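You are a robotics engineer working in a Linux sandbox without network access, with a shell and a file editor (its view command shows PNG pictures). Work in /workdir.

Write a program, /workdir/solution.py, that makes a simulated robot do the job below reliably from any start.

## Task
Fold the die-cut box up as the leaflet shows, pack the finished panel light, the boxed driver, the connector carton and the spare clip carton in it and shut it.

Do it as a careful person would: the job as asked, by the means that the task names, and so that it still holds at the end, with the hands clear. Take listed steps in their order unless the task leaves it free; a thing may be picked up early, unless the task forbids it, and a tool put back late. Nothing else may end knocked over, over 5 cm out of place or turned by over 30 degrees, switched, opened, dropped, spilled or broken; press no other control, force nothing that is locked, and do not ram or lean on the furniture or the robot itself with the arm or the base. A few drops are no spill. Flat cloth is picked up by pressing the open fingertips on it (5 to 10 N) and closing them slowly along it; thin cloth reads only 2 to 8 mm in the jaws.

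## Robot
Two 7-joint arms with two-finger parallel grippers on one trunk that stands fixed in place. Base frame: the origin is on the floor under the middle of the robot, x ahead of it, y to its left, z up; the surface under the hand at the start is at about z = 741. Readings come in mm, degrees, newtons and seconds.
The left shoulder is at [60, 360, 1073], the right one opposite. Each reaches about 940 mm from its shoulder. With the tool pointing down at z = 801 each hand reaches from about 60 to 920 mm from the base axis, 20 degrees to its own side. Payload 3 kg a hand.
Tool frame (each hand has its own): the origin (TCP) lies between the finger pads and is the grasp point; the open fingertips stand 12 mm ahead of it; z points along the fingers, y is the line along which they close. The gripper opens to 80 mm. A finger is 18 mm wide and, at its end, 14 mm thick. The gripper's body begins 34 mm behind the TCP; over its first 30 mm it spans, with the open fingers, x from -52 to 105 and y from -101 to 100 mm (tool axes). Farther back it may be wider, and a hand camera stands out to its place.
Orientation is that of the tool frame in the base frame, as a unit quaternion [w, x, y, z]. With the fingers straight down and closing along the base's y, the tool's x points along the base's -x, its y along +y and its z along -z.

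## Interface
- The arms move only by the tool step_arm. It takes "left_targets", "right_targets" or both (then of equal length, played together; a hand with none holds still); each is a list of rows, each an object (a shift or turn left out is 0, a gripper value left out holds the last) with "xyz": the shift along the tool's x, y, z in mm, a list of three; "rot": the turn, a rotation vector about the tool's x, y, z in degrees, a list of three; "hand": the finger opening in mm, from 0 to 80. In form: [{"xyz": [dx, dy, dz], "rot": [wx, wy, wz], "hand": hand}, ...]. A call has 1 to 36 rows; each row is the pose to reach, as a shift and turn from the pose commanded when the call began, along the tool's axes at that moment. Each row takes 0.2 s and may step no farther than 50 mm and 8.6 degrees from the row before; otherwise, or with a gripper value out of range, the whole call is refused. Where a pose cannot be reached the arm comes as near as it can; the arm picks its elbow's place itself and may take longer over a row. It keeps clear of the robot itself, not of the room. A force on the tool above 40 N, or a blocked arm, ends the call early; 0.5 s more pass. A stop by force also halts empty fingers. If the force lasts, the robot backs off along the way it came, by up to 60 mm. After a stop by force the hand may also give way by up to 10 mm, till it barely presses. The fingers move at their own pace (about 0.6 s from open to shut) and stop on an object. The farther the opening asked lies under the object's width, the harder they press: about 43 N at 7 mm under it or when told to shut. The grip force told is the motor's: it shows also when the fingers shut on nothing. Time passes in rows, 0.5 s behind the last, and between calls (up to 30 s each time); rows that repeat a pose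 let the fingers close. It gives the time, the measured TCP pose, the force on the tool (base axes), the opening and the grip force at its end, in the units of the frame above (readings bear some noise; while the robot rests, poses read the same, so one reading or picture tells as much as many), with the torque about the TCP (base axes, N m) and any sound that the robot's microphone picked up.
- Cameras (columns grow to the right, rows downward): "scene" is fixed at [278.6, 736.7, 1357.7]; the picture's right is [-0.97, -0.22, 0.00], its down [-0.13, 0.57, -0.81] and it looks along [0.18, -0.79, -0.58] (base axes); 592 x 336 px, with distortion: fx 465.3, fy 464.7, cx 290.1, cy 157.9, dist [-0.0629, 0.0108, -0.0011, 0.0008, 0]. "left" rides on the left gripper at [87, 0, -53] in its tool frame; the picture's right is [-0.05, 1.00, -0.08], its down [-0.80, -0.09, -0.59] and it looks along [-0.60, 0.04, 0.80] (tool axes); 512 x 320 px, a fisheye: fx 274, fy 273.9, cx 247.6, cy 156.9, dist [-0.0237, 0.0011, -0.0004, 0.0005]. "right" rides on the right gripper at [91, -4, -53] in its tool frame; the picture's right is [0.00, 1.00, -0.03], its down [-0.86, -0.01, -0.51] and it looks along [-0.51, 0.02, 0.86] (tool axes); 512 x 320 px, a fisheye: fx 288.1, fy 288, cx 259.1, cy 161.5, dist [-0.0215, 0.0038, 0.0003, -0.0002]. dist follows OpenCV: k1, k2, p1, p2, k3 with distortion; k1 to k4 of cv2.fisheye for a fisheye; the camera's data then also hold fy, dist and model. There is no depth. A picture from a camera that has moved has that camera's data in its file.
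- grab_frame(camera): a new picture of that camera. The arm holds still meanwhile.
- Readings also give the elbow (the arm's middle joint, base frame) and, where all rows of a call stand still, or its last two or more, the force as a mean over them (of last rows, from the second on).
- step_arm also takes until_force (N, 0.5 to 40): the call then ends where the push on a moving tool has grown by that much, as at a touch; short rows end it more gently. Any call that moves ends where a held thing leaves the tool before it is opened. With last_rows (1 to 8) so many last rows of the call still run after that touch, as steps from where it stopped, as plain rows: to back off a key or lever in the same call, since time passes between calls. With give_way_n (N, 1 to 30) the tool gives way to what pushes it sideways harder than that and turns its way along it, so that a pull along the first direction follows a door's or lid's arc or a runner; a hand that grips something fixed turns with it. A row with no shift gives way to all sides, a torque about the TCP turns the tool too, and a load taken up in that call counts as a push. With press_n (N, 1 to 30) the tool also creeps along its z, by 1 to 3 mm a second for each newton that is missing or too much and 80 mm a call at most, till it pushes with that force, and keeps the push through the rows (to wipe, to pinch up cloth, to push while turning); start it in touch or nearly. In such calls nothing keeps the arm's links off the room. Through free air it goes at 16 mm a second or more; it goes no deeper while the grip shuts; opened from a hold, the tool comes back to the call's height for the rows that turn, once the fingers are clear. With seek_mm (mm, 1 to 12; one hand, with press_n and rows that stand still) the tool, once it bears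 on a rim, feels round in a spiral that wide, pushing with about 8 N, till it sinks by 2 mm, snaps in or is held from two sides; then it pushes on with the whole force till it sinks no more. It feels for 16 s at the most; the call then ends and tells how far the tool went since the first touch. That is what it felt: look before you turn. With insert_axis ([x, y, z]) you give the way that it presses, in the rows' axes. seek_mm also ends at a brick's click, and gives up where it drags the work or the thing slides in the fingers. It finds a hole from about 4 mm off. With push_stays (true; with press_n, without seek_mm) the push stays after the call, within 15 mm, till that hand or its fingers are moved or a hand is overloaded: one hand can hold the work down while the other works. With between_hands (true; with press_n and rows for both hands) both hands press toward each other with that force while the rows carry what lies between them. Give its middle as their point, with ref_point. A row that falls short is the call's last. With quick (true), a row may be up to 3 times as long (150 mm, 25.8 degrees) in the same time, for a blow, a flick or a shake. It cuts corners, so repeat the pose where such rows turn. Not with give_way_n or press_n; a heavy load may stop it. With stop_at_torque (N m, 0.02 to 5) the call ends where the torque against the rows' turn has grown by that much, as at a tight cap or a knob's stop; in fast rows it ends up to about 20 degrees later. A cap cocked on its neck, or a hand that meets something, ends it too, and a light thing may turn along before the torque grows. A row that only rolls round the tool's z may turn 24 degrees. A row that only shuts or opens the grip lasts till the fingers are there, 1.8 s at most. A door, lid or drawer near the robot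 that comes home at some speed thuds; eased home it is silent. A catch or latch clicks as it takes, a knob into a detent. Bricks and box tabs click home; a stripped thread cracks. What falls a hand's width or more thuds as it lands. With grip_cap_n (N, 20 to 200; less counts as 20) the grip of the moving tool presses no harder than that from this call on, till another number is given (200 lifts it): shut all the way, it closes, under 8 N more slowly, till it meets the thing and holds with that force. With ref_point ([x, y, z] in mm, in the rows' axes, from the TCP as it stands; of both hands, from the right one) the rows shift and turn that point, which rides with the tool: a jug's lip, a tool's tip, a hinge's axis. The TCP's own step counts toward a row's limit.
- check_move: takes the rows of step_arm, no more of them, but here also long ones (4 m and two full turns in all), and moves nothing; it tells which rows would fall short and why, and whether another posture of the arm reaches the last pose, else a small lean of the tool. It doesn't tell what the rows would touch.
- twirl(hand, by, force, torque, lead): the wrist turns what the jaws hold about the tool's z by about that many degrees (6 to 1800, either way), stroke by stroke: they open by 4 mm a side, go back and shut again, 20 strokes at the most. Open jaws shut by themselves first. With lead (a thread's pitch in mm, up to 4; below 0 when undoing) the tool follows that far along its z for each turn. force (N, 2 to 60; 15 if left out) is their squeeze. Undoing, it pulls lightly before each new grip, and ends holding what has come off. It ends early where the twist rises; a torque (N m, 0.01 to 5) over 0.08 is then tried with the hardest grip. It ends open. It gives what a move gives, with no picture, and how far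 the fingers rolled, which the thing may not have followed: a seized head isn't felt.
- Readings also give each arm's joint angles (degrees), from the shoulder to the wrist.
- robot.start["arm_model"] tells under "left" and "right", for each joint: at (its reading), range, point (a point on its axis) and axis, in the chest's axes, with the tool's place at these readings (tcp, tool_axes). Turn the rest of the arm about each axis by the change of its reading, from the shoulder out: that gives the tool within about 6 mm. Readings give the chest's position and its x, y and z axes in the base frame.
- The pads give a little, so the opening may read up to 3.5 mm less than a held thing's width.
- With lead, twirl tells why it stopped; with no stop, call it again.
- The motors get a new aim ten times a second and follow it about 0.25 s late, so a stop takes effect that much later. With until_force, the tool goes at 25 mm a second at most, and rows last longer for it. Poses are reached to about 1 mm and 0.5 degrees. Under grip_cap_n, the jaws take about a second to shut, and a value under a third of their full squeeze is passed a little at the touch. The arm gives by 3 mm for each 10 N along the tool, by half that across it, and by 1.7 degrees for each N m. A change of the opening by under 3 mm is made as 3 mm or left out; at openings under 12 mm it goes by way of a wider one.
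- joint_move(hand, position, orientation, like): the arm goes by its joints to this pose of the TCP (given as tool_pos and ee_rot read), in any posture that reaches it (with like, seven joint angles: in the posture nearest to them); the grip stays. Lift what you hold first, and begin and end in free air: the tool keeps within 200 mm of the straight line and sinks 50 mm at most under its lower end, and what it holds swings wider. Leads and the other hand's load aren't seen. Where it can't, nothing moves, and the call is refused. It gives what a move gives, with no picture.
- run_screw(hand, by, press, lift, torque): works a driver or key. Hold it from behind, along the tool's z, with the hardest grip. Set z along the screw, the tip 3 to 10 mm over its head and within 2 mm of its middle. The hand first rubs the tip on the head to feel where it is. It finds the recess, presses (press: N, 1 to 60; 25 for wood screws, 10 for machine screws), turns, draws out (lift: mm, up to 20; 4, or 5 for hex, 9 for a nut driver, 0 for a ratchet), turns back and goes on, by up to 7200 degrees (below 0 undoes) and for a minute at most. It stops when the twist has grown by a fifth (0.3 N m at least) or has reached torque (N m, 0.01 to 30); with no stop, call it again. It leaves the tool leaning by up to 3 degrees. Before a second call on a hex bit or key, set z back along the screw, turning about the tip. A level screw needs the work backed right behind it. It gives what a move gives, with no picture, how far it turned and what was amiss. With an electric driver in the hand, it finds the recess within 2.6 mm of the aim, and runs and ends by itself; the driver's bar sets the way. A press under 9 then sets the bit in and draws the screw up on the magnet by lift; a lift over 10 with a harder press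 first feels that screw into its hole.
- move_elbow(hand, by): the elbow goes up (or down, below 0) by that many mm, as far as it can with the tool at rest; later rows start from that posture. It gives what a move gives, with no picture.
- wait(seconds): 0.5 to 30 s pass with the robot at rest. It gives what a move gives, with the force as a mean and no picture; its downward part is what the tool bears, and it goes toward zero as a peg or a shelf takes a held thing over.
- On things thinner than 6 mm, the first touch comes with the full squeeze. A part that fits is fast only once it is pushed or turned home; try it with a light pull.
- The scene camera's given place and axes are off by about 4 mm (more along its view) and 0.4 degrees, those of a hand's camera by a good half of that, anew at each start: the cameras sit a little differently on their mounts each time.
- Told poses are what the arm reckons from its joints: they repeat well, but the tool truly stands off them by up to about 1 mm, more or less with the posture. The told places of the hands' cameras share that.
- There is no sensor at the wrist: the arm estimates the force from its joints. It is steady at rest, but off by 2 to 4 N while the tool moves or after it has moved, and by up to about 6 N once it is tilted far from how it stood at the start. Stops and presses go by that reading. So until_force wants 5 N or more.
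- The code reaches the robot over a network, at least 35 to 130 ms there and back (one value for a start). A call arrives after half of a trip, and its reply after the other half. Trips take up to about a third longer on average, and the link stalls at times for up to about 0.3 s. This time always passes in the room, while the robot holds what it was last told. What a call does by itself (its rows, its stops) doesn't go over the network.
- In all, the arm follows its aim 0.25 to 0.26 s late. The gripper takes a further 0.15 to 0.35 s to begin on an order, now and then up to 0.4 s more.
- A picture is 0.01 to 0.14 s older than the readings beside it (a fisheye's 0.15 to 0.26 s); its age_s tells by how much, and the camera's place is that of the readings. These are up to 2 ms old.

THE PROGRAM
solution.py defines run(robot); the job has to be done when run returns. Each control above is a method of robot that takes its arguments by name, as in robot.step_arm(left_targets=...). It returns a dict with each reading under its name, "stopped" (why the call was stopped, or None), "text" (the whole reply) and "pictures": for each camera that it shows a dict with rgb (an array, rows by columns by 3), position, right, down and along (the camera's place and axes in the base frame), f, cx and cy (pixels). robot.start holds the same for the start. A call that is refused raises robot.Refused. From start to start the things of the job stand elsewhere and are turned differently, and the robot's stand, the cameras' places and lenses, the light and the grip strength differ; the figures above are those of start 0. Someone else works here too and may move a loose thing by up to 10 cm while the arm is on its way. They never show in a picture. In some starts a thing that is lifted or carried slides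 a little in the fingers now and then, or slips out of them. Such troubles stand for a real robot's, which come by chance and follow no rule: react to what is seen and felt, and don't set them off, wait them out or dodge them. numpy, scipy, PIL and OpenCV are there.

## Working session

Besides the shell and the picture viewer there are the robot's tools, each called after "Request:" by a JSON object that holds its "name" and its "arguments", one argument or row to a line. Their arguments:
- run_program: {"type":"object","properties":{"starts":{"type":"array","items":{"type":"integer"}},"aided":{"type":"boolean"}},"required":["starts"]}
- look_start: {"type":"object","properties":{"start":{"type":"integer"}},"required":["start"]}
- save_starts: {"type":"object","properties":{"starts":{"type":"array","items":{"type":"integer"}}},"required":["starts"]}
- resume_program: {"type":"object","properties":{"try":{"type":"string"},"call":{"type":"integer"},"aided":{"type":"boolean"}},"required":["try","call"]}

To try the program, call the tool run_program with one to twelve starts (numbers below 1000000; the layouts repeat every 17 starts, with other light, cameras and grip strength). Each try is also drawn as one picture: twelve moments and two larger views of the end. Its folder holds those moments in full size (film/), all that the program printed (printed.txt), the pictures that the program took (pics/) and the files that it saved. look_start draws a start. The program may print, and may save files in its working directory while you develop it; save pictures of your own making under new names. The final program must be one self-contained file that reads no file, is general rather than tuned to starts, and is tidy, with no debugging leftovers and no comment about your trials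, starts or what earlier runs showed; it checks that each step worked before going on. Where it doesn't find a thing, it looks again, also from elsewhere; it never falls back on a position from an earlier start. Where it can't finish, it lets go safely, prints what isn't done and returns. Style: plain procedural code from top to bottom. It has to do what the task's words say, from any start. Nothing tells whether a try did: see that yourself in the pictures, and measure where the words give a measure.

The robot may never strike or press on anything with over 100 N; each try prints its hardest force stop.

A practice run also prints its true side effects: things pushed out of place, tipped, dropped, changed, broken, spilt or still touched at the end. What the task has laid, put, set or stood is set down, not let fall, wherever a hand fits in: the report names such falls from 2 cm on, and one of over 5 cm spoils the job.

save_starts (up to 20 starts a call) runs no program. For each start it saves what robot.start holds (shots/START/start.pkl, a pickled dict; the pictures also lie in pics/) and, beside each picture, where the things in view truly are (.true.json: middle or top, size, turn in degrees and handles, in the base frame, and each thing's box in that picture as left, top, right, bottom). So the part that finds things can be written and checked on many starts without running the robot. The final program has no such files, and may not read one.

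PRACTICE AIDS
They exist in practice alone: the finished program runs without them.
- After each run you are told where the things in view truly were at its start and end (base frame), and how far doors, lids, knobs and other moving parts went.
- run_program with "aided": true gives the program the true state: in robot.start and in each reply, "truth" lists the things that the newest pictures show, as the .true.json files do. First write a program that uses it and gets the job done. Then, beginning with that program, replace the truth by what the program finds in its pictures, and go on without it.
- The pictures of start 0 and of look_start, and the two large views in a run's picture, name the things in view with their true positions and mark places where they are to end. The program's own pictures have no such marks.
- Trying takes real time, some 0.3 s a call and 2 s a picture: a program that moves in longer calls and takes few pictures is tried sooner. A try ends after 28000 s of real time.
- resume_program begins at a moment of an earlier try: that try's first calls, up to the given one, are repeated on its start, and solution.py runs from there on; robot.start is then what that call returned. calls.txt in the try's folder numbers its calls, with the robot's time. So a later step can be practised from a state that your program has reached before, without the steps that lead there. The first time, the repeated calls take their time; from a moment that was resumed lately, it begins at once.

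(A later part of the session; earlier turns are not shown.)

Request:
{"name": "run_program", "arguments": {
  "starts": [102,103,104,105,106,107,108,109,110,111,112,113]
}}

```text
start 102: the program ran to its end; ended at 1401 s after 715 calls; force stops 0; side effects: none; picture: runs/096_start102/film.png
truly, at the start (base frame, mm): die-cut box middle [552.0, 45.0, 746.0], turned 166.0 degrees; finished panel light middle [522.0, 340.0, 833.0], turned -4.0 degrees; die-cut box inside top [551.0, 43.0, 747.0], turned 166.0 degrees; boxed driver middle [542.0, -375.0, 755.0], turned 158.0 degrees; connector carton middle [326.0, -329.0, 754.0], turned 51.0 degrees; spare clip carton middle [408.0, -363.0, 754.0], turned -94.0 degrees; die-cut box lid flap middle [468.0, -303.0, 746.0], turned to 0.0 degrees (shut 90.0, open 0.0); die-cut box left lid wing middle [626.0, -227.0, 746.0], turned to 0.0 degrees (shut 90.0, open 0.0); spring clip middle [594.0, 330.0, 832.0], turned to -0.0 degrees (shut 0.0, open 140.0); die-cut box lid middle [495.0, -192.0, 746.0], turned to 0.0 degrees (shut 90.0, open 0.0); die-cut box front wall middle [581.0, 166.0, 746.0], turned to -0.0 degrees (shut 90.0, open 0.0); die-cut box wall top middle [588.0, 195.0, 746.0], turned to -0.0 degrees (shut 90.0, open 0.0); die-cut box inner wall middle [595.0, 223.0, 746.0], turned to -0.0 degrees (shut 90.0, open 0.0); die-cut box left front ear middle [723.0, 131.0, 746.0], turned to 0.0 degrees (shut 90.0, open 0.0); spring clip middle [449.0, 339.0, 832.0], turned to -0.0 degrees (shut 0.0, open 140.0); die-cut box left back ear middle [665.0, -109.0, 746.0], turned to 0.0 degrees (shut 90.0, open 0.0)
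truly, at the end (base frame, mm): die-cut box wall top middle [476.0, 110.0, 799.0], turned to 89.2 degrees (shut 90.0, open 0.0); die-cut box front wall middle [476.0, 114.0, 772.0], turned to 89.5 degrees (shut 90.0, open 0.0); die-cut box back wall middle [482.0, -83.0, 772.0], turned to 87.7 degrees (shut 90.0, open 0.0); die-cut box inner wall middle [477.0, 107.0, 773.0], turned to 90.0 degrees (shut 90.0, open 0.0); die-cut box lid flap middle [477.0, 102.0, 774.0], turned to 86.7 degrees (shut 90.0, open 0.0); die-cut box lid middle [479.0, 9.0, 798.0], turned to 93.0 degrees (shut 90.0, open 0.0); die-cut box left side middle [599.0, 19.0, 772.0], turned to 89.4 degrees (shut 90.0, open 0.0); die-cut box right lid wing middle [363.0, 9.0, 777.0], turned to 88.1 degrees (shut 90.0, open 0.0); die-cut box right side middle [360.0, 13.0, 772.0], turned to 90.1 degrees (shut 90.0, open 0.0); box leaflet middle [813.0, -107.0, 877.0], turned -98.0 degrees
truly, parts that move: die-cut box lid flap turns from 90 (shut) to 0 (open) degrees: 0 at the start, -1.4 to 103.9 on the way, 86.7 at the end; die-cut box left lid wing turns from 90 (shut) to 0 (open) degrees: 0 at the start, 0 to 165.1 on the way, 88.2 at the end; spring clip turns from 0 (shut) to 140 (open) degrees: -0 at the start, -0 to -0 on the way, -0 at the end; die-cut box lid turns from 90 (shut) to 0 (open) degrees: 0 at the start, -1.7 to 93 on the way, 93 at the end; die-cut box front wall turns from 90 (shut) to 0 (open) degrees: -0 at the start, -0 to 90.8 on the way, 89.5 at the end; die-cut box wall top turns from 90 (shut) to 0 (open) degrees: -0 at the start, -0 to 97.6 on the way, 89.2 at the end; die-cut box inner wall turns from 90 (shut) to 0 (open) degrees: -0 at the start, -9.4 to 112.1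 on the way, 90 at the end; die-cut box left front ear turns from 90 (shut) to 0 (open) degrees: 0 at the start, -23.5 to 169.7 on the way, 89.6 at the end
The box is folded, packed and shut.

start 103: the program ran to its end; ended at 1389 s after 679 calls; force stops 0; side effects: none; picture: runs/096_start103/film.png
truly, at the start (base frame, mm): die-cut box middle [594.0, -31.0, 739.0], turned 175.0 degrees; finished panel light middle [540.0, 247.0, 825.0], turned -3.0 degrees; die-cut box inside top [593.0, -32.0, 740.0], turned 175.0 degrees; boxed driver middle [390.0, -475.0, 748.0], turned -179.0 degrees; connector carton middle [487.0, -505.0, 747.0], turned 40.0 degrees; spare clip carton middle [768.0, -539.0, 747.0], turned 174.0 degrees; spring clip middle [467.0, 245.0, 825.0], turned to -0.0 degrees (shut 0.0, open 140.0); spring clip middle [612.0, 237.0, 825.0], turned to -0.0 degrees (shut 0.0, open 140.0); die-cut box right front ear middle [460.0, 106.0, 739.0], turned to 0.0 degrees (shut 90.0, open 0.0); die-cut box front wall middle [605.0, 93.0, 739.0], turned to -0.0 degrees (shut 90.0, open 0.0); die-cut box wall top middle [608.0, 123.0, 739.0], turned to -0.0 degrees (shut 90.0, open 0.0); die-cut box inner wall middle [610.0, 152.0, 739.0], turned to -0.0 degrees (shut 90.0, open 0.0); die-cut box right side middle [448.0, -17.0, 739.0], turned to 0.0 degrees (shut 90.0, open 0.0); die-cut box lid flap middle [561.0, -387.0, 739.0], turned to 0.0 degrees (shut 90.0, open 0.0); die-cut box right lid wing middle [436.0, -264.0, 739.0], turned to 0.0 degrees (shut 90.0, open 0.0); die-cut box left front ear middle [750.0, 79.0, 739.0], turned to 0.0 degrees (shut 90.0, open 0.0)
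truly, at the end (base frame, mm): die-cut box wall top middle [502.0, 52.0, 792.0], turned to 89.4 degrees (shut 90.0, open 0.0); die-cut box front wall middle [502.0, 55.0, 765.0], turned to 89.5 degrees (shut 90.0, open 0.0); die-cut box back wall middle [507.0, -142.0, 765.0], turned to 87.6 degrees (shut 90.0, open 0.0); die-cut box lid flap middle [503.0, 43.0, 770.0], turned to 87.5 degrees (shut 90.0, open 0.0); die-cut box inner wall middle [502.0, 48.0, 766.0], turned to 89.8 degrees (shut 90.0, open 0.0); die-cut box lid middle [505.0, -50.0, 792.0], turned to 92.2 degrees (shut 90.0, open 0.0); die-cut box left side middle [624.0, -40.0, 765.0], turned to 89.3 degrees (shut 90.0, open 0.0); die-cut box right lid wing middle [390.0, -49.0, 771.0], turned to 89.6 degrees (shut 90.0, open 0.0); die-cut box right side middle [385.0, -46.0, 765.0], turned to 89.8 degrees (shut 90.0, open 0.0); box leaflet middle [897.0, -160.0, 870.0], turned -93.0 degrees
truly, parts that move: spring clip turns from 0 (shut) to 140 (open) degrees: -0 at the start, -0 to -0 on the way, -0 at the end; spring clip turns from 0 (shut) to 140 (open) degrees: -0 at the start, -0 to -0 on the way, -0 at the end; die-cut box right front ear turns from 90 (shut) to 0 (open) degrees: 0 at the start, -24.1 to 170 on the way, 89.6 at the end; die-cut box front wall turns from 90 (shut) to 0 (open) degrees: -0 at the start, -0 to 90.9 on the way, 89.5 at the end; die-cut box wall top turns from 90 (shut) to 0 (open) degrees: -0 at the start, -0 to 97 on the way, 89.4 at the end; die-cut box inner wall turns from 90 (shut) to 0 (open) degrees: -0 at the start, -9 to 110 on the way, 89.8 at the end; die-cut box right side turns from 90 (shut) to 0 (open) degrees: 0 at the start, 0 to 145.6 on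 the way, 89.8 at the end; die-cut box lid flap turns from 90 (shut) to 0 (open) degrees: 0 at the start, -0.9 to 102.3 on the way, 87.5 at the end
The box is folded, packed and shut.

start 104: the program ran to its end; ended at 1154 s after 579 calls; force stops 0; side effects: none; picture: runs/096_start104/film.png
truly, at the start (base frame, mm): die-cut box middle [450.0, 150.0, 748.0], turned -177.0 degrees; finished panel light middle [509.0, 491.0, 835.0], turned -4.0 degrees; die-cut box inside top [450.0, 148.0, 749.0], turned -177.0 degrees; boxed driver middle [590.0, -259.0, 757.0], turned 52.0 degrees; connector carton middle [410.0, -312.0, 756.0], turned -133.0 degrees; spare clip carton middle [742.0, -240.0, 756.0], turned 125.0 degrees; die-cut box lid flap middle [467.0, -208.0, 748.0], turned to 0.0 degrees (shut 90.0, open 0.0); die-cut box left lid wing middle [598.0, -90.0, 748.0], turned to 0.0 degrees (shut 90.0, open 0.0); die-cut box left front ear middle [590.0, 280.0, 748.0], turned to 0.0 degrees (shut 90.0, open 0.0); spring clip middle [581.0, 481.0, 834.0], turned to -0.0 degrees (shut 0.0, open 140.0); die-cut box lid middle [462.0, -93.0, 748.0], turned to 0.0 degrees (shut 90.0, open 0.0); die-cut box left side middle [596.0, 157.0, 748.0], turned to 0.0 degrees (shut 90.0, open 0.0); die-cut box front wall middle [444.0, 274.0, 748.0], turned to -0.0 degrees (shut 90.0, open 0.0); die-cut box wall top middle [443.0, 304.0, 748.0], turned to -0.0 degrees (shut 90.0, open 0.0); die-cut box inner wall middle [442.0, 333.0, 748.0], turned to -0.0 degrees (shut 90.0, open 0.0); spring clip middle [437.0, 490.0, 834.0], turned to -0.0 degrees (shut 0.0, open 140.0)
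truly, at the end (base frame, mm): die-cut box middle [462.0, -1.0, 748.0], turned 180.0 degrees; finished panel light middle [486.0, -10.0, 767.0], turned 179.0 degrees; die-cut box inside top [462.0, -3.0, 749.0], turned 180.0 degrees; boxed driver middle [644.0, -288.0, 757.0], turned 55.0 degrees; connector carton middle [604.0, -478.0, 756.0], turned -133.0 degrees; spare clip carton middle [742.0, -240.0, 756.0], turned 125.0 degrees; die-cut box left lid wing middle [575.0, -241.0, 802.0], turned to 88.9 degrees (shut 90.0, open 0.0); die-cut box lid flap middle [459.0, -339.0, 822.0], turned to 57.3 degrees (shut 90.0, open 0.0); die-cut box lid middle [460.0, -241.0, 781.0], turned to -1.7 degrees (shut 90.0, open 0.0); die-cut box left back ear middle [552.0, -97.0, 775.0], turned to 89.0 degrees (shut 90.0, open 0.0); die-cut box right lid wing middle [344.0, -239.0, 802.0], turned to 88.3 degrees (shut 90.0, open 0.0); die-cut box back wall middle [461.0, -125.0, 754.0], turned to 14.2 degrees (shut 90.0, open 0.0); die-cut box wall top middle [463.0, 93.0, 801.0], turned to 89.0 degrees (shut 90.0, open 0.0); die-cut box front wall middle [463.0, 96.0, 774.0], turned to 89.5 degrees (shut 90.0, open 0.0); die-cut box inner wall middle [463.0, 89.0, 775.0], turned to 90.2 degrees (shut 90.0, open 0.0); die-cut box left front ear middle [553.0, 92.0, 775.0], turned to 89.6 degrees (shut 90.0, open 0.0)
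truly, parts that move: die-cut box lid flap turns from 90 (shut) to 0 (open) degrees: 0 at the start, -1.1 to 73.3 on the way, 57.3 at the end; die-cut box left lid wing turns from 90 (shut) to 0 (open) degrees: 0 at the start, 0 to 166.7 on the way, 88.9 at the end; die-cut box left front ear turns from 90 (shut) to 0 (open) degrees: 0 at the start, -24.4 to 167.7 on the way, 89.6 at the end; spring clip turns from 0 (shut) to 140 (open) degrees: -0 at the start, -0 to -0 on the way, -0 at the end; die-cut box lid turns from 90 (shut) to 0 (open) degrees: 0 at the start, -1.7 to 8.8 on the way, -1.7 at the end; die-cut box left side turns from 90 (shut) to 0 (open) degrees: 0 at the start, 0 to 145.7 on the way, 89.1 at the end; die-cut box front wall turns from 90 (shut) to 0 (open) degrees: -0 at the start, -0 to 91.1 on the way, 89.5 at the end; die-cut box wall top turns from 90 (shut) to 0 (open) degrees: -0 at the start, -0 to 97.5 on the way, 89 at the end
Stopped: the boxed driver could not be moved. Not done: pack the three cartons; shut the lid.

start 105: the program ran to its end; ended at 1422 s after 721 calls; force stops 0; side effects: none; picture: runs/096_start105/film.png
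truly, at the start (base frame, mm): die-cut box middle [662.0, 85.0, 739.0], turned 171.0 degrees; finished panel light middle [669.0, 366.0, 826.0], turned 3.0 degrees; die-cut box inside top [661.0, 83.0, 740.0], turned 171.0 degrees; boxed driver middle [934.0, -260.0, 748.0], turned 78.0 degrees; connector carton middle [757.0, -503.0, 747.0], turned -8.0 degrees; spare clip carton middle [749.0, -401.0, 747.0], turned 81.0 degrees; spring clip middle [596.0, 357.0, 825.0], turned to -0.0 degrees (shut 0.0, open 140.0); die-cut box right front ear middle [536.0, 229.0, 739.0], turned to 0.0 degrees (shut 90.0, open 0.0); spring clip middle [741.0, 364.0, 825.0], turned to -0.0 degrees (shut 0.0, open 140.0); die-cut box right side middle [517.0, 107.0, 739.0], turned to 0.0 degrees (shut 90.0, open 0.0); die-cut box front wall middle [681.0, 208.0, 739.0], turned to -0.0 degrees (shut 90.0, open 0.0); die-cut box wall top middle [685.0, 237.0, 739.0], turned to -0.0 degrees (shut 90.0, open 0.0); die-cut box lid flap middle [607.0, -269.0, 739.0], turned to 0.0 degrees (shut 90.0, open 0.0); die-cut box inner wall middle [690.0, 266.0, 739.0], turned to -0.0 degrees (shut 90.0, open 0.0); die-cut box right lid wing middle [490.0, -138.0, 739.0], turned to 0.0 degrees (shut 90.0, open 0.0); die-cut box lid middle [625.0, -156.0, 739.0], turned to 0.0 degrees (shut 90.0, open 0.0)
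truly, at the end (base frame, mm): die-cut box wall top middle [620.0, 109.0, 792.0], turned to 87.7 degrees (shut 90.0, open 0.0); die-cut box front wall middle [620.0, 112.0, 765.0], turned to 89.5 degrees (shut 90.0, open 0.0); die-cut box back wall middle [621.0, -84.0, 765.0], turned to 87.7 degrees (shut 90.0, open 0.0); die-cut box inner wall middle [620.0, 105.0, 766.0], turned to 91.5 degrees (shut 90.0, open 0.0); die-cut box lid middle [620.0, 7.0, 789.0], turned to 93.7 degrees (shut 90.0, open 0.0); die-cut box left side middle [740.0, 15.0, 765.0], turned to 89.5 degrees (shut 90.0, open 0.0); die-cut box right side middle [501.0, 14.0, 765.0], turned to 89.9 degrees (shut 90.0, open 0.0); box leaflet middle [1020.0, 95.0, 870.0], turned -99.0 degrees
truly, parts that move: spring clip turns from 0 (shut) to 140 (open) degrees: -0 at the start, -0 to -0 on the way, -0 at the end; die-cut box right front ear turns from 90 (shut) to 0 (open) degrees: 0 at the start, -22.6 to 168.9 on the way, 89.6 at the end; spring clip turns from 0 (shut) to 140 (open) degrees: -0 at the start, -0 to -0 on the way, -0 at the end; die-cut box right side turns from 90 (shut) to 0 (open) degrees: 0 at the start, 0 to 145.1 on the way, 89.9 at the end; die-cut box front wall turns from 90 (shut) to 0 (open) degrees: -0 at the start, -0 to 90.9 on the way, 89.5 at the end; die-cut box wall top turns from 90 (shut) to 0 (open) degrees: -0 at the start, -0.4 to 97.4 on the way, 87.7 at the end; die-cut box lid flap turns from 90 (shut) to 0 (open) degrees: 0 at the start, -1.4 to 99.5 on the way, 86.1 at the end; die-cut box inner wall turns from 90 (shut) to 0 (open) degrees: -0 at the start, -7.9 to 110.3 on the way, 91.5 at the end
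The box is folded, packed and shut.

start 106: the program ran to its end; ended at 1333 s after 681 calls; force stops 1, the hardest at 40 N; side effects: none; picture: runs/096_start106/film.png
truly, at the start (base frame, mm): die-cut box middle [590.0, -99.0, 735.0], turned 151.0 degrees; finished panel light middle [666.0, 219.0, 822.0], turned -6.0 degrees; die-cut box inside top [590.0, -101.0, 737.0], turned 151.0 degrees; boxed driver middle [640.0, -439.0, 745.0], turned -131.0 degrees; connector carton middle [473.0, -512.0, 744.0], turned -135.0 degrees; spare clip carton middle [716.0, -553.0, 744.0], turned 139.0 degrees; spring clip middle [737.0, 206.0, 822.0], turned to -0.0 degrees (shut 0.0, open 140.0); spring clip middle [593.0, 221.0, 822.0], turned to -0.0 degrees (shut 0.0, open 140.0); die-cut box wall top middle [666.0, 35.0, 735.0], turned to -0.0 degrees (shut 90.0, open 0.0); die-cut box inner wall middle [680.0, 61.0, 735.0], turned to -0.0 degrees (shut 90.0, open 0.0); die-cut box front wall middle [651.0, 9.0, 735.0], turned to -0.0 degrees (shut 90.0, open 0.0); die-cut box lid flap middle [416.0, -412.0, 735.0], turned to 0.0 degrees (shut 90.0, open 0.0); die-cut box left front ear middle [778.0, -63.0, 735.0], turned to -0.0 degrees (shut 90.0, open 0.0); die-cut box right front ear middle [523.0, 80.0, 735.0], turned to 0.0 degrees (shut 90.0, open 0.0); die-cut box left lid wing middle [589.0, -381.0, 735.0], turned to 0.0 degrees (shut 90.0, open 0.0); die-cut box lid middle [472.0, -312.0, 735.0], turned to 0.0 degrees (shut 90.0, open 0.0)
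truly, at the end (base frame, mm): die-cut box middle [570.0, -79.0, 735.0], turned -179.0 degrees; finished panel light middle [596.0, -88.0, 755.0], turned -179.0 degrees; die-cut box inside top [570.0, -80.0, 737.0], turned -179.0 degrees; boxed driver middle [487.0, -134.0, 748.0], turned -89.0 degrees; connector carton middle [489.0, -500.0, 744.0], turned -152.0 degrees; spare clip carton middle [716.0, -553.0, 744.0], turned 139.0 degrees; die-cut box lid flap middle [574.0, -416.0, 809.0], turned to 57.3 degrees (shut 90.0, open 0.0); die-cut box right lid wing middle [457.0, -318.0, 790.0], turned to 87.6 degrees (shut 90.0, open 0.0); die-cut box lid middle [573.0, -318.0, 768.0], turned to -1.6 degrees (shut 90.0, open 0.0); die-cut box wall top middle [569.0, 16.0, 788.0], turned to 89.1 degrees (shut 90.0, open 0.0); die-cut box front wall middle [569.0, 19.0, 762.0], turned to 89.5 degrees (shut 90.0, open 0.0); die-cut box inner wall middle [569.0, 12.0, 763.0], turned to 90.1 degrees (shut 90.0, open 0.0); die-cut box left lid wing middle [688.0, -316.0, 790.0], turned to 88.6 degrees (shut 90.0, open 0.0); die-cut box right back ear middle [481.0, -173.0, 762.0], turned to 91.1 degrees (shut 90.0, open 0.0); die-cut box back wall middle [571.0, -202.0, 742.0], turned to 14.1 degrees (shut 90.0, open 0.0); die-cut box left side middle [690.0, -77.0, 762.0], turned to 89.1 degrees (shut 90.0, open 0.0)
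truly, parts that move: spring clip turns from 0 (shut) to 140 (open) degrees: -0 at the start, -0 to -0 on the way, -0 at the end; spring clip turns from 0 (shut) to 140 (open) degrees: -0 at the start, -0 to -0 on the way, -0 at the end; die-cut box wall top turns from 90 (shut) to 0 (open) degrees: -0 at the start, -0 to 97.4 on the way, 89.1 at the end; die-cut box inner wall turns from 90 (shut) to 0 (open) degrees: -0 at the start, -8.6 to 112.3 on the way, 90.1 at the end; die-cut box front wall turns from 90 (shut) to 0 (open) degrees: -0 at the start, -0 to 91.7 on the way, 89.5 at the end; die-cut box lid flap turns from 90 (shut) to 0 (open) degrees: 0 at the start, -0.9 to 73.4 on the way, 57.3 at the end; die-cut box left front ear turns from 90 (shut) to 0 (open) degrees: -0 at the start, -22.4 to 167.7 on the way, 89.6 at the end; die-cut box right front ear turns from 90 (shut) to 0 (open) degrees: 0 at the start, -19.3 to 170.2 on the way, 89.6 at the end
Stopped: the connector carton could not be moved. Not done: pack the three cartons; shut the lid.

start 107: the program ran to its end; ended at 1329 s after 674 calls; force stops 0; side effects: none; picture: runs/096_start107/film.png
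truly, at the start (base frame, mm): die-cut box middle [608.0, -6.0, 732.0], turned 159.0 degrees; finished panel light middle [645.0, 289.0, 819.0], turned -7.0 degrees; die-cut box inside top [607.0, -8.0, 733.0], turned 159.0 degrees; boxed driver middle [607.0, -486.0, 741.0], turned 68.0 degrees; connector carton middle [671.0, -496.0, 740.0], turned -8.0 degrees; spare clip carton middle [459.0, -470.0, 740.0], turned 168.0 degrees; die-cut box right side middle [472.0, 47.0, 732.0], turned to 0.0 degrees (shut 90.0, open 0.0); die-cut box right front ear middle [517.0, 162.0, 732.0], turned to 0.0 degrees (shut 90.0, open 0.0); spring clip middle [572.0, 291.0, 818.0], turned to -0.0 degrees (shut 0.0, open 140.0); die-cut box lid flap middle [477.0, -339.0, 732.0], turned to 0.0 degrees (shut 90.0, open 0.0); die-cut box lid middle [519.0, -233.0, 732.0], turned to 0.0 degrees (shut 90.0, open 0.0); die-cut box left lid wing middle [644.0, -285.0, 732.0], turned to 0.0 degrees (shut 90.0, open 0.0); die-cut box right back ear middle [427.0, -68.0, 732.0], turned to 0.0 degrees (shut 90.0, open 0.0); die-cut box front wall middle [653.0, 110.0, 732.0], turned to -0.0 degrees (shut 90.0, open 0.0); die-cut box wall top middle [664.0, 138.0, 732.0], turned to -0.0 degrees (shut 90.0, open 0.0); die-cut box back wall middle [562.0, -122.0, 732.0], turned to -0.0 degrees (shut 90.0, open 0.0)
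truly, at the end (base frame, mm): die-cut box wall top middle [548.0, 92.0, 785.0], turned to 89.2 degrees (shut 90.0, open 0.0); die-cut box front wall middle [548.0, 95.0, 758.0], turned to 89.5 degrees (shut 90.0, open 0.0); die-cut box back wall middle [551.0, -102.0, 758.0], turned to 87.6 degrees (shut 90.0, open 0.0); die-cut box lid flap middle [548.0, 83.0, 763.0], turned to 87.6 degrees (shut 90.0, open 0.0); die-cut box inner wall middle [548.0, 88.0, 759.0], turned to 90.1 degrees (shut 90.0, open 0.0); die-cut box lid middle [549.0, -10.0, 785.0], turned to 92.1 degrees (shut 90.0, open 0.0); die-cut box left side middle [669.0, -1.0, 758.0], turned to 89.2 degrees (shut 90.0, open 0.0); die-cut box right side middle [430.0, -4.0, 758.0], turned to 89.8 degrees (shut 90.0, open 0.0); box leaflet middle [943.0, -35.0, 863.0], turned -106.0 degrees
truly, parts that move: die-cut box right side turns from 90 (shut) to 0 (open) degrees: 0 at the start, 0 to 144.1 on the way, 89.8 at the end; die-cut box right front ear turns from 90 (shut) to 0 (open) degrees: 0 at the start, -19.9 to 169 on the way, 89.6 at the end; spring clip turns from 0 (shut) to 140 (open) degrees: -0 at the start, -0 to -0 on the way, -0 at the end; die-cut box lid flap turns from 90 (shut) to 0 (open) degrees: 0 at the start, -1.2 to 101 on the way, 87.6 at the end; die-cut box lid turns from 90 (shut) to 0 (open) degrees: 0 at the start, -1.6 to 92.1 on the way, 92.1 at the end; die-cut box left lid wing turns from 90 (shut) to 0 (open) degrees: 0 at the start, 0 to 165.8 on the way, 88.6 at the end; die-cut box right back ear turns from 90 (shut) to 0 (open) degrees: 0 at the start, -19.9 to 171.4 on the way, 89.5 at the end; die-cut box front wall turns from 90 (shut) to 0 (open) degrees: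 -0 at the start, -0 to 91 on the way, 89.5 at the end
The box is folded, packed and shut.

start 108: the program ran to its end; ended at 1360 s after 681 calls; force stops 0; side effects: none; picture: runs/096_start108/film.png
truly, at the start (base frame, mm): die-cut box middle [651.0, 77.0, 734.0], turned 142.0 degrees; finished panel light middle [642.0, 366.0, 821.0], turned 2.0 degrees; die-cut box inside top [650.0, 76.0, 735.0], turned 142.0 degrees; boxed driver middle [883.0, -453.0, 743.0], turned -113.0 degrees; connector carton middle [514.0, -429.0, 742.0], turned 28.0 degrees; spare clip carton middle [698.0, -463.0, 742.0], turned 30.0 degrees; spring clip middle [570.0, 358.0, 820.0], turned to -0.0 degrees (shut 0.0, open 140.0); die-cut box right side middle [536.0, 167.0, 734.0], turned to 0.0 degrees (shut 90.0, open 0.0); die-cut box right front ear middle [612.0, 264.0, 734.0], turned to 0.0 degrees (shut 90.0, open 0.0); spring clip middle [715.0, 362.0, 820.0], turned to -0.0 degrees (shut 0.0, open 140.0); die-cut box lid flap middle [432.0, -206.0, 734.0], turned to 0.0 degrees (shut 90.0, open 0.0); die-cut box lid middle [502.0, -115.0, 734.0], turned to -0.0 degrees (shut 90.0, open 0.0); die-cut box left lid wing middle [607.0, -201.0, 734.0], turned to 0.0 degrees (shut 90.0, open 0.0); die-cut box front wall middle [728.0, 175.0, 734.0], turned to -0.0 degrees (shut 90.0, open 0.0); die-cut box wall top middle [746.0, 199.0, 734.0], turned to -0.0 degrees (shut 90.0, open 0.0); die-cut box right back ear middle [460.0, 69.0, 734.0], turned to 0.0 degrees (shut 90.0, open 0.0)
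truly, at the end (base frame, mm): die-cut box wall top middle [587.0, 112.0, 787.0], turned to 89.8 degrees (shut 90.0, open 0.0); die-cut box back wall middle [591.0, -81.0, 760.0], turned to 87.6 degrees (shut 90.0, open 0.0); die-cut box front wall middle [587.0, 115.0, 760.0], turned to 89.5 degrees (shut 90.0, open 0.0); die-cut box inner wall middle [587.0, 108.0, 761.0], turned to 89.4 degrees (shut 90.0, open 0.0); die-cut box lid flap middle [587.0, 103.0, 764.0], turned to 87.1 degrees (shut 90.0, open 0.0); die-cut box lid middle [589.0, 10.0, 786.0], turned to 92.7 degrees (shut 90.0, open 0.0); die-cut box left side middle [709.0, 20.0, 760.0], turned to 89.3 degrees (shut 90.0, open 0.0); die-cut box right lid wing middle [474.0, 11.0, 765.0], turned to 88.2 degrees (shut 90.0, open 0.0); die-cut box right side middle [470.0, 15.0, 760.0], turned to 90.0 degrees (shut 90.0, open 0.0)
truly, parts that move: spring clip turns from 0 (shut) to 140 (open) degrees: -0 at the start, -0 to -0 on the way, -0 at the end; die-cut box right side turns from 90 (shut) to 0 (open) degrees: 0 at the start, 0 to 144.2 on the way, 90 at the end; die-cut box right front ear turns from 90 (shut) to 0 (open) degrees: 0 at the start, -20.2 to 168.3 on the way, 89.6 at the end; spring clip turns from 0 (shut) to 140 (open) degrees: -0 at the start, -0 to -0 on the way, -0 at the end; die-cut box lid flap turns from 90 (shut) to 0 (open) degrees: 0 at the start, -1.6 to 100.1 on the way, 87.1 at the end; die-cut box lid turns from 90 (shut) to 0 (open) degrees: -0 at the start, -1.6 to 92.7 on the way, 92.7 at the end; die-cut box left lid wing turns from 90 (shut) to 0 (open) degrees: 0 at the start, 0 to 165.5 on the way, 88.5 at the end; die-cut box front wall turns from 90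 (shut) to 0 (open) degrees: -0 at the start, -0 to 91.1 on the way, 89.5 at the end
The box is folded, packed and shut.

start 109: the program ran to its end; ended at 1450 s after 721 calls; force stops 0; side effects: none; picture: runs/096_start109/film.png
truly, at the start (base frame, mm): die-cut box middle [545.0, 85.0, 736.0], turned -161.0 degrees; finished panel light middle [536.0, 384.0, 823.0], turned 6.0 degrees; die-cut box inside top [545.0, 84.0, 738.0], turned -161.0 degrees; boxed driver middle [865.0, -284.0, 746.0], turned -160.0 degrees; connector carton middle [652.0, -403.0, 745.0], turned -48.0 degrees; spare clip carton middle [490.0, -290.0, 745.0], turned 127.0 degrees; die-cut box left side middle [682.0, 134.0, 736.0], turned to 0.0 degrees (shut 90.0, open 0.0); die-cut box left front ear middle [641.0, 250.0, 736.0], turned to 0.0 degrees (shut 90.0, open 0.0); spring clip middle [609.0, 385.0, 823.0], turned to -0.0 degrees (shut 0.0, open 140.0); die-cut box left back ear middle [724.0, 18.0, 736.0], turned to 0.0 degrees (shut 90.0, open 0.0); die-cut box front wall middle [503.0, 202.0, 736.0], turned to -0.0 degrees (shut 90.0, open 0.0); box leaflet middle [899.0, 32.0, 868.0], turned -83.0 degrees; die-cut box right lid wing middle [499.0, -193.0, 736.0], turned to 0.0 degrees (shut 90.0, open 0.0); die-cut box wall top middle [493.0, 231.0, 736.0], turned to -0.0 degrees (shut 90.0, open 0.0); die-cut box lid flap middle [664.0, -252.0, 736.0], turned to 0.0 degrees (shut 90.0, open 0.0); die-cut box inner wall middle [483.0, 258.0, 736.0], turned to -0.0 degrees (shut 90.0, open 0.0)
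truly, at the end (base frame, mm): die-cut box wall top middle [508.0, 102.0, 789.0], turned to 89.0 degrees (shut 90.0, open 0.0); die-cut box front wall middle [508.0, 105.0, 763.0], turned to 89.5 degrees (shut 90.0, open 0.0); die-cut box back wall middle [510.0, -92.0, 763.0], turned to 87.6 degrees (shut 90.0, open 0.0); die-cut box lid flap middle [508.0, 93.0, 767.0], turned to 87.3 degrees (shut 90.0, open 0.0); die-cut box inner wall middle [508.0, 98.0, 764.0], turned to 90.2 degrees (shut 90.0, open 0.0); die-cut box lid middle [509.0, 0.0, 789.0], turned to 92.5 degrees (shut 90.0, open 0.0); die-cut box left side middle [629.0, 8.0, 763.0], turned to 89.3 degrees (shut 90.0, open 0.0); die-cut box right lid wing middle [394.0, 2.0, 768.0], turned to 88.6 degrees (shut 90.0, open 0.0); die-cut box right side middle [390.0, 6.0, 763.0], turned to 90.1 degrees (shut 90.0, open 0.0); box leaflet middle [899.0, 32.0, 868.0], turned -83.0 degrees
truly, parts that move: die-cut box left side turns from 90 (shut) to 0 (open) degrees: 0 at the start, 0 to 145.8 on the way, 89.3 at the end; die-cut box left front ear turns from 90 (shut) to 0 (open) degrees: 0 at the start, -24.7 to 169.5 on the way, 89.6 at the end; spring clip turns from 0 (shut) to 140 (open) degrees: -0 at the start, -0 to -0 on the way, -0 at the end; die-cut box left back ear turns from 90 (shut) to 0 (open) degrees: 0 at the start, -24.7 to 170.8 on the way, 89.5 at the end; die-cut box front wall turns from 90 (shut) to 0 (open) degrees: -0 at the start, -0 to 90.6 on the way, 89.5 at the end; die-cut box right lid wing turns from 90 (shut) to 0 (open) degrees: 0 at the start, -0.1 to 165.6 on the way, 88.6 at the end; die-cut box wall top turns from 90 (shut) to 0 (open) degrees: -0 at the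 start, -0 to 97.3 on the way, 89 at the end; die-cut box lid flap turns from 90 (shut) to 0 (open) degrees: 0 at the start, -1.2 to 104.4 on the way, 87.3 at the end
The box is folded, packed and shut.

start 110: the program ran to its end; ended at 1366 s after 695 calls; force stops 1, the hardest at 40 N; side effects: none; picture: runs/096_start110/film.png
truly, at the start (base frame, mm): die-cut box middle [607.0, 23.0, 745.0], turned 169.0 degrees; finished panel light middle [624.0, 336.0, 832.0], turned 0.0 degrees; die-cut box inside top [606.0, 21.0, 747.0], turned 169.0 degrees; boxed driver middle [572.0, -496.0, 755.0], turned -91.0 degrees; connector carton middle [840.0, -404.0, 754.0], turned 8.0 degrees; spare clip carton middle [561.0, -387.0, 754.0], turned 99.0 degrees; spring clip middle [551.0, 330.0, 832.0], turned to -0.0 degrees (shut 0.0, open 140.0); spring clip middle [696.0, 330.0, 832.0], turned to -0.0 degrees (shut 0.0, open 140.0); die-cut box wall top middle [635.0, 175.0, 745.0], turned to -0.0 degrees (shut 90.0, open 0.0); die-cut box inner wall middle [641.0, 203.0, 745.0], turned to -0.0 degrees (shut 90.0, open 0.0); die-cut box front wall middle [630.0, 145.0, 745.0], turned to -0.0 degrees (shut 90.0, open 0.0); die-cut box lid flap middle [540.0, -329.0, 745.0], turned to 0.0 degrees (shut 90.0, open 0.0); die-cut box right front ear middle [486.0, 171.0, 745.0], turned to 0.0 degrees (shut 90.0, open 0.0); die-cut box left front ear middle [773.0, 117.0, 745.0], turned to -0.0 degrees (shut 90.0, open 0.0); die-cut box lid middle [562.0, -216.0, 745.0], turned to 0.0 degrees (shut 90.0, open 0.0); die-cut box right side middle [463.0, 50.0, 745.0], turned to 0.0 degrees (shut 90.0, open 0.0)
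truly, at the end (base frame, mm): die-cut box wall top middle [560.0, 110.0, 798.0], turned to 88.8 degrees (shut 90.0, open 0.0); die-cut box front wall middle [560.0, 114.0, 772.0], turned to 89.5 degrees (shut 90.0, open 0.0); die-cut box back wall middle [564.0, -83.0, 772.0], turned to 87.6 degrees (shut 90.0, open 0.0); die-cut box inner wall middle [560.0, 106.0, 772.0], turned to 90.5 degrees (shut 90.0, open 0.0); die-cut box lid flap middle [560.0, 102.0, 774.0], turned to 86.9 degrees (shut 90.0, open 0.0); die-cut box lid middle [562.0, 9.0, 797.0], turned to 92.9 degrees (shut 90.0, open 0.0); die-cut box left lid wing middle [677.0, 14.0, 776.0], turned to 88.5 degrees (shut 90.0, open 0.0); die-cut box left side middle [682.0, 18.0, 772.0], turned to 89.3 degrees (shut 90.0, open 0.0); die-cut box right lid wing middle [446.0, 10.0, 776.0], turned to 88.1 degrees (shut 90.0, open 0.0); die-cut box right side middle [442.0, 13.0, 772.0], turned to 89.9 degrees (shut 90.0, open 0.0); box leaflet middle [958.0, -111.0, 876.0], turned -101.0 degrees
truly, parts that move: spring clip turns from 0 (shut) to 140 (open) degrees: -0 at the start, -0 to -0 on the way, -0 at the end; spring clip turns from 0 (shut) to 140 (open) degrees: -0 at the start, -0 to -0 on the way, -0 at the end; die-cut box wall top turns from 90 (shut) to 0 (open) degrees: -0 at the start, -0 to 97.6 on the way, 88.8 at the end; die-cut box inner wall turns from 90 (shut) to 0 (open) degrees: -0 at the start, -8.6 to 110.5 on the way, 90.5 at the end; die-cut box front wall turns from 90 (shut) to 0 (open) degrees: -0 at the start, -0 to 90.7 on the way, 89.5 at the end; die-cut box lid flap turns from 90 (shut) to 0 (open) degrees: 0 at the start, -1.3 to 101.9 on the way, 86.9 at the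 end; die-cut box right front ear turns from 90 (shut) to 0 (open) degrees: 0 at the start, -20.3 to 170.1 on the way, 89.6 at the end; die-cut box left front ear turns from 90 (shut) to 0 (open) degrees: -0 at the start, -19.7 to 168.7 on the way, 89.6 at the end
The box is folded, packed and shut.

start 111: the program ran to its end; ended at 1437 s after 698 calls; force stops 0; side effects: none; picture: runs/096_start111/film.png
truly, at the start (base frame, mm): die-cut box middle [674.0, 55.0, 751.0], turned 176.0 degrees; finished panel light middle [609.0, 308.0, 838.0], turned 6.0 degrees; die-cut box inside top [674.0, 53.0, 753.0], turned 176.0 degrees; boxed driver middle [648.0, -501.0, 761.0], turned -114.0 degrees; connector carton middle [635.0, -372.0, 760.0], turned 168.0 degrees; spare clip carton middle [766.0, -400.0, 760.0], turned 137.0 degrees; spring clip middle [682.0, 309.0, 838.0], turned to -0.0 degrees (shut 0.0, open 140.0); spring clip middle [538.0, 295.0, 838.0], turned to -0.0 degrees (shut 0.0, open 140.0); die-cut box right lid wing middle [523.0, -183.0, 751.0], turned to 0.0 degrees (shut 90.0, open 0.0); die-cut box wall top middle [684.0, 209.0, 751.0], turned to -0.0 degrees (shut 90.0, open 0.0); die-cut box inner wall middle [686.0, 238.0, 751.0], turned to -0.0 degrees (shut 90.0, open 0.0); die-cut box front wall middle [682.0, 179.0, 751.0], turned to -0.0 degrees (shut 90.0, open 0.0); die-cut box right front ear middle [536.0, 187.0, 751.0], turned to 0.0 degrees (shut 90.0, open 0.0); die-cut box lid flap middle [652.0, -302.0, 751.0], turned to 0.0 degrees (shut 90.0, open 0.0); die-cut box lid middle [659.0, -188.0, 751.0], turned to 0.0 degrees (shut 90.0, open 0.0); die-cut box right back ear middle [521.0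, -59.0, 751.0], turned to 0.0 degrees (shut 90.0, open 0.0)
truly, at the end (base frame, mm): die-cut box wall top middle [572.0, 102.0, 804.0], turned to 89.2 degrees (shut 90.0, open 0.0); die-cut box front wall middle [571.0, 105.0, 778.0], turned to 89.5 degrees (shut 90.0, open 0.0); die-cut box back wall middle [575.0, -91.0, 778.0], turned to 87.6 degrees (shut 90.0, open 0.0); die-cut box lid flap middle [572.0, 94.0, 782.0], turned to 87.2 degrees (shut 90.0, open 0.0); die-cut box inner wall middle [572.0, 98.0, 779.0], turned to 90.0 degrees (shut 90.0, open 0.0); die-cut box lid middle [573.0, 0.0, 804.0], turned to 92.5 degrees (shut 90.0, open 0.0); die-cut box left side middle [693.0, 10.0, 778.0], turned to 89.3 degrees (shut 90.0, open 0.0); die-cut box right lid wing middle [458.0, 2.0, 783.0], turned to 88.6 degrees (shut 90.0, open 0.0); die-cut box right side middle [454.0, 5.0, 778.0], turned to 90.0 degrees (shut 90.0, open 0.0); box leaflet middle [985.0, -93.0, 883.0], turned -81.0 degrees
truly, parts that move: spring clip turns from 0 (shut) to 140 (open) degrees: -0 at the start, -0 to -0 on the way, -0 at the end; spring clip turns from 0 (shut) to 140 (open) degrees: -0 at the start, -0 to -0 on the way, -0 at the end; die-cut box right lid wing turns from 90 (shut) to 0 (open) degrees: 0 at the start, -0.4 to 165 on the way, 88.6 at the end; die-cut box wall top turns from 90 (shut) to 0 (open) degrees: -0 at the start, -0 to 98 on the way, 89.2 at the end; die-cut box inner wall turns from 90 (shut) to 0 (open) degrees: -0 at the start, -8.4 to 110.1 on the way, 90 at the end; die-cut box front wall turns from 90 (shut) to 0 (open) degrees: -0 at the start, -0 to 90.8 on the way, 89.5 at the end; die-cut box right front ear turns from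 90 (shut) to 0 (open) degrees: 0 at the start, -22.4 to 168.5 on the way, 89.6 at the end; die-cut box lid flap turns from 90 (shut) to 0 (open) degrees: 0 at the start, -1.1 to 103.6 on the way, 87.2 at the end
The box is folded, packed and shut.

start 112: the program ran to its end; ended at 1325 s after 668 calls; force stops 0; side effects: none; picture: runs/096_start112/film.png
truly, at the start (base frame, mm): die-cut box middle [535.0, 10.0, 745.0], turned -172.0 degrees; finished panel light middle [569.0, 374.0, 832.0], turned 2.0 degrees; die-cut box inside top [535.0, 8.0, 747.0], turned -172.0 degrees; boxed driver middle [778.0, -315.0, 755.0], turned 7.0 degrees; connector carton middle [528.0, -412.0, 754.0], turned 38.0 degrees; spare clip carton middle [664.0, -393.0, 754.0], turned 48.0 degrees; spring clip middle [497.0, 366.0, 832.0], turned to -0.0 degrees (shut 0.0, open 140.0); die-cut box inner wall middle [511.0, 192.0, 745.0], turned to -0.0 degrees (shut 90.0, open 0.0); die-cut box wall top middle [515.0, 163.0, 745.0], turned to -0.0 degrees (shut 90.0, open 0.0); spring clip middle [642.0, 372.0, 832.0], turned to -0.0 degrees (shut 0.0, open 140.0); die-cut box front wall middle [519.0, 133.0, 745.0], turned to -0.0 degrees (shut 90.0, open 0.0); die-cut box left front ear middle [664.0, 152.0, 745.0], turned to -0.0 degrees (shut 90.0, open 0.0); die-cut box lid middle [567.0, -231.0, 745.0], turned to 0.0 degrees (shut 90.0, open 0.0); die-cut box right lid wing middle [433.0, -253.0, 745.0], turned to 0.0 degrees (shut 90.0, open 0.0); die-cut box right front ear middle [374.0, 113.0, 745.0], turned to -0.0 degrees (shut 90.0, open 0.0); die-cut box lid flap middle [582.0, -345.0, 745.0], turned to 0.0 degrees (shut 90.0, open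 0.0)
truly, at the end (base frame, mm): die-cut box wall top middle [524.0, 103.0, 798.0], turned to 89.2 degrees (shut 90.0, open 0.0); die-cut box front wall middle [524.0, 107.0, 772.0], turned to 89.5 degrees (shut 90.0, open 0.0); die-cut box back wall middle [529.0, -90.0, 772.0], turned to 87.7 degrees (shut 90.0, open 0.0); die-cut box inner wall middle [524.0, 100.0, 772.0], turned to 90.0 degrees (shut 90.0, open 0.0); die-cut box lid flap middle [524.0, 95.0, 774.0], turned to 86.7 degrees (shut 90.0, open 0.0); die-cut box lid middle [526.0, 2.0, 797.0], turned to 93.0 degrees (shut 90.0, open 0.0); die-cut box left side middle [646.0, 12.0, 772.0], turned to 89.4 degrees (shut 90.0, open 0.0); die-cut box right lid wing middle [411.0, 2.0, 776.0], turned to 89.1 degrees (shut 90.0, open 0.0); die-cut box right side middle [407.0, 6.0, 772.0], turned to 89.8 degrees (shut 90.0, open 0.0); box leaflet middle [922.0, -31.0, 877.0], turned -85.0 degrees
truly, parts that move: spring clip turns from 0 (shut) to 140 (open) degrees: -0 at the start, -0 to -0 on the way, -0 at the end; die-cut box inner wall turns from 90 (shut) to 0 (open) degrees: -0 at the start, -8.6 to 110.4 on the way, 90 at the end; die-cut box wall top turns from 90 (shut) to 0 (open) degrees: -0 at the start, -0 to 97.8 on the way, 89.2 at the end; spring clip turns from 0 (shut) to 140 (open) degrees: -0 at the start, -0 to -0 on the way, -0 at the end; die-cut box front wall turns from 90 (shut) to 0 (open) degrees: -0 at the start, -0 to 91 on the way, 89.5 at the end; die-cut box left front ear turns from 90 (shut) to 0 (open) degrees: -0 at the start, -19.8 to 167.9 on the way, 89.6 at the end; die-cut box lid turns from 90 (shut) to 0 (open) degrees: 0 at the start, -1.6 to 93 on the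 way, 93 at the end; die-cut box right lid wing turns from 90 (shut) to 0 (open) degrees: 0 at the start, 0 to 167.6 on the way, 89.1 at the end
The box is folded, packed and shut.

start 113: the program ran to its end; ended at 1407 s after 717 calls; force stops 0; side effects: none; picture: runs/096_start113/film.png
truly, at the start (base frame, mm): die-cut box middle [569.0, 15.0, 737.0], turned 142.0 degrees; finished panel light middle [577.0, 302.0, 823.0], turned -6.0 degrees; die-cut box inside top [568.0, 13.0, 738.0], turned 142.0 degrees; boxed driver middle [638.0, -348.0, 746.0], turned -177.0 degrees; connector carton middle [360.0, -449.0, 745.0], turned -175.0 degrees; spare clip carton middle [456.0, -406.0, 745.0], turned -8.0 degrees; spring clip middle [505.0, 305.0, 823.0], turned to -0.0 degrees (shut 0.0, open 140.0); spring clip middle [649.0, 289.0, 823.0], turned to -0.0 degrees (shut 0.0, open 140.0); die-cut box left lid wing middle [524.0, -264.0, 737.0], turned to 0.0 degrees (shut 90.0, open 0.0); die-cut box right front ear middle [530.0, 202.0, 737.0], turned to 0.0 degrees (shut 90.0, open 0.0); die-cut box front wall middle [646.0, 112.0, 737.0], turned to -0.0 degrees (shut 90.0, open 0.0); die-cut box right side middle [454.0, 105.0, 737.0], turned to 0.0 degrees (shut 90.0, open 0.0); die-cut box wall top middle [664.0, 136.0, 737.0], turned to -0.0 degrees (shut 90.0, open 0.0); die-cut box inner wall middle [682.0, 159.0, 737.0], turned to -0.0 degrees (shut 90.0, open 0.0); die-cut box left back ear middle [608.0, -173.0, 737.0], turned to 0.0 degrees (shut 90.0, open 0.0); die-cut box lid middle [419.0, -177.0, 737.0], turned to 0.0 degrees (shut 90.0, open 0.0)
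truly, at the end (base frame, mm): die-cut box wall top middle [498.0, 110.0, 790.0], turned to 88.8 degrees (shut 90.0, open 0.0); die-cut box front wall middle [498.0, 113.0, 763.0], turned to 89.5 degrees (shut 90.0, open 0.0); die-cut box back wall middle [503.0, -83.0, 763.0], turned to 87.6 degrees (shut 90.0, open 0.0); die-cut box lid flap middle [498.0, 102.0, 767.0], turned to 87.2 degrees (shut 90.0, open 0.0); die-cut box inner wall middle [498.0, 106.0, 764.0], turned to 90.4 degrees (shut 90.0, open 0.0); die-cut box lid middle [501.0, 8.0, 789.0], turned to 92.6 degrees (shut 90.0, open 0.0); die-cut box left side middle [620.0, 18.0, 763.0], turned to 89.3 degrees (shut 90.0, open 0.0); die-cut box right lid wing middle [385.0, 9.0, 768.0], turned to 88.5 degrees (shut 90.0, open 0.0); die-cut box right side middle [381.0, 13.0, 763.0], turned to 89.8 degrees (shut 90.0, open 0.0); box leaflet middle [877.0, -215.0, 868.0], turned -97.0 degrees
truly, parts that move: spring clip turns from 0 (shut) to 140 (open) degrees: -0 at the start, -0 to -0 on the way, -0 at the end; spring clip turns from 0 (shut) to 140 (open) degrees: -0 at the start, -0 to -0 on the way, -0 at the end; die-cut box left lid wing turns from 90 (shut) to 0 (open) degrees: 0 at the start, 0 to 165.3 on the way, 88 at the end; die-cut box right front ear turns from 90 (shut) to 0 (open) degrees: 0 at the start, -18.9 to 167.2 on the way, 89.6 at the end; die-cut box front wall turns from 90 (shut) to 0 (open) degrees: -0 at the start, -0 to 91 on the way, 89.5 at the end; die-cut box right side turns from 90 (shut) to 0 (open) degrees: 0 at the start, 0 to 143.7 on the way, 89.8 at the end; die-cut box wall top turns from 90 (shut) to 0 (open) degrees: -0 at the start, -0 to 98.1 on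 the way, 88.8 at the end; die-cut box inner wall turns from 90 (shut) to 0 (open) degrees: -0 at the start, -8.3 to 110.2 on the way, 90.4 at the end
The box is folded, packed and shut.
```

```bash
cd /workdir && for d in runs/096*; do echo "$d: $(cat $d/printed.txt | head -3)"; done
```

```text
runs/096_start102: The box is folded, packed and shut.
runs/096_start103: The box is folded, packed and shut.
runs/096_start104: Stopped: the boxed driver could not be moved. Not done: pack the three cartons; shut the lid.
runs/096_start105: The box is folded, packed and shut.
runs/096_start106: Stopped: the connector carton could not be moved. Not done: pack the three cartons; shut the lid.
runs/096_start107: The box is folded, packed and shut.
runs/096_start108: The box is folded, packed and shut.
runs/096_start109: The box is folded, packed and shut.
runs/096_start110: The box is folded, packed and shut.
runs/096_start111: The box is folded, packed and shut.
runs/096_start112: The box is folded, packed and shut.
runs/096_start113: The box is folded, packed and shut.
```

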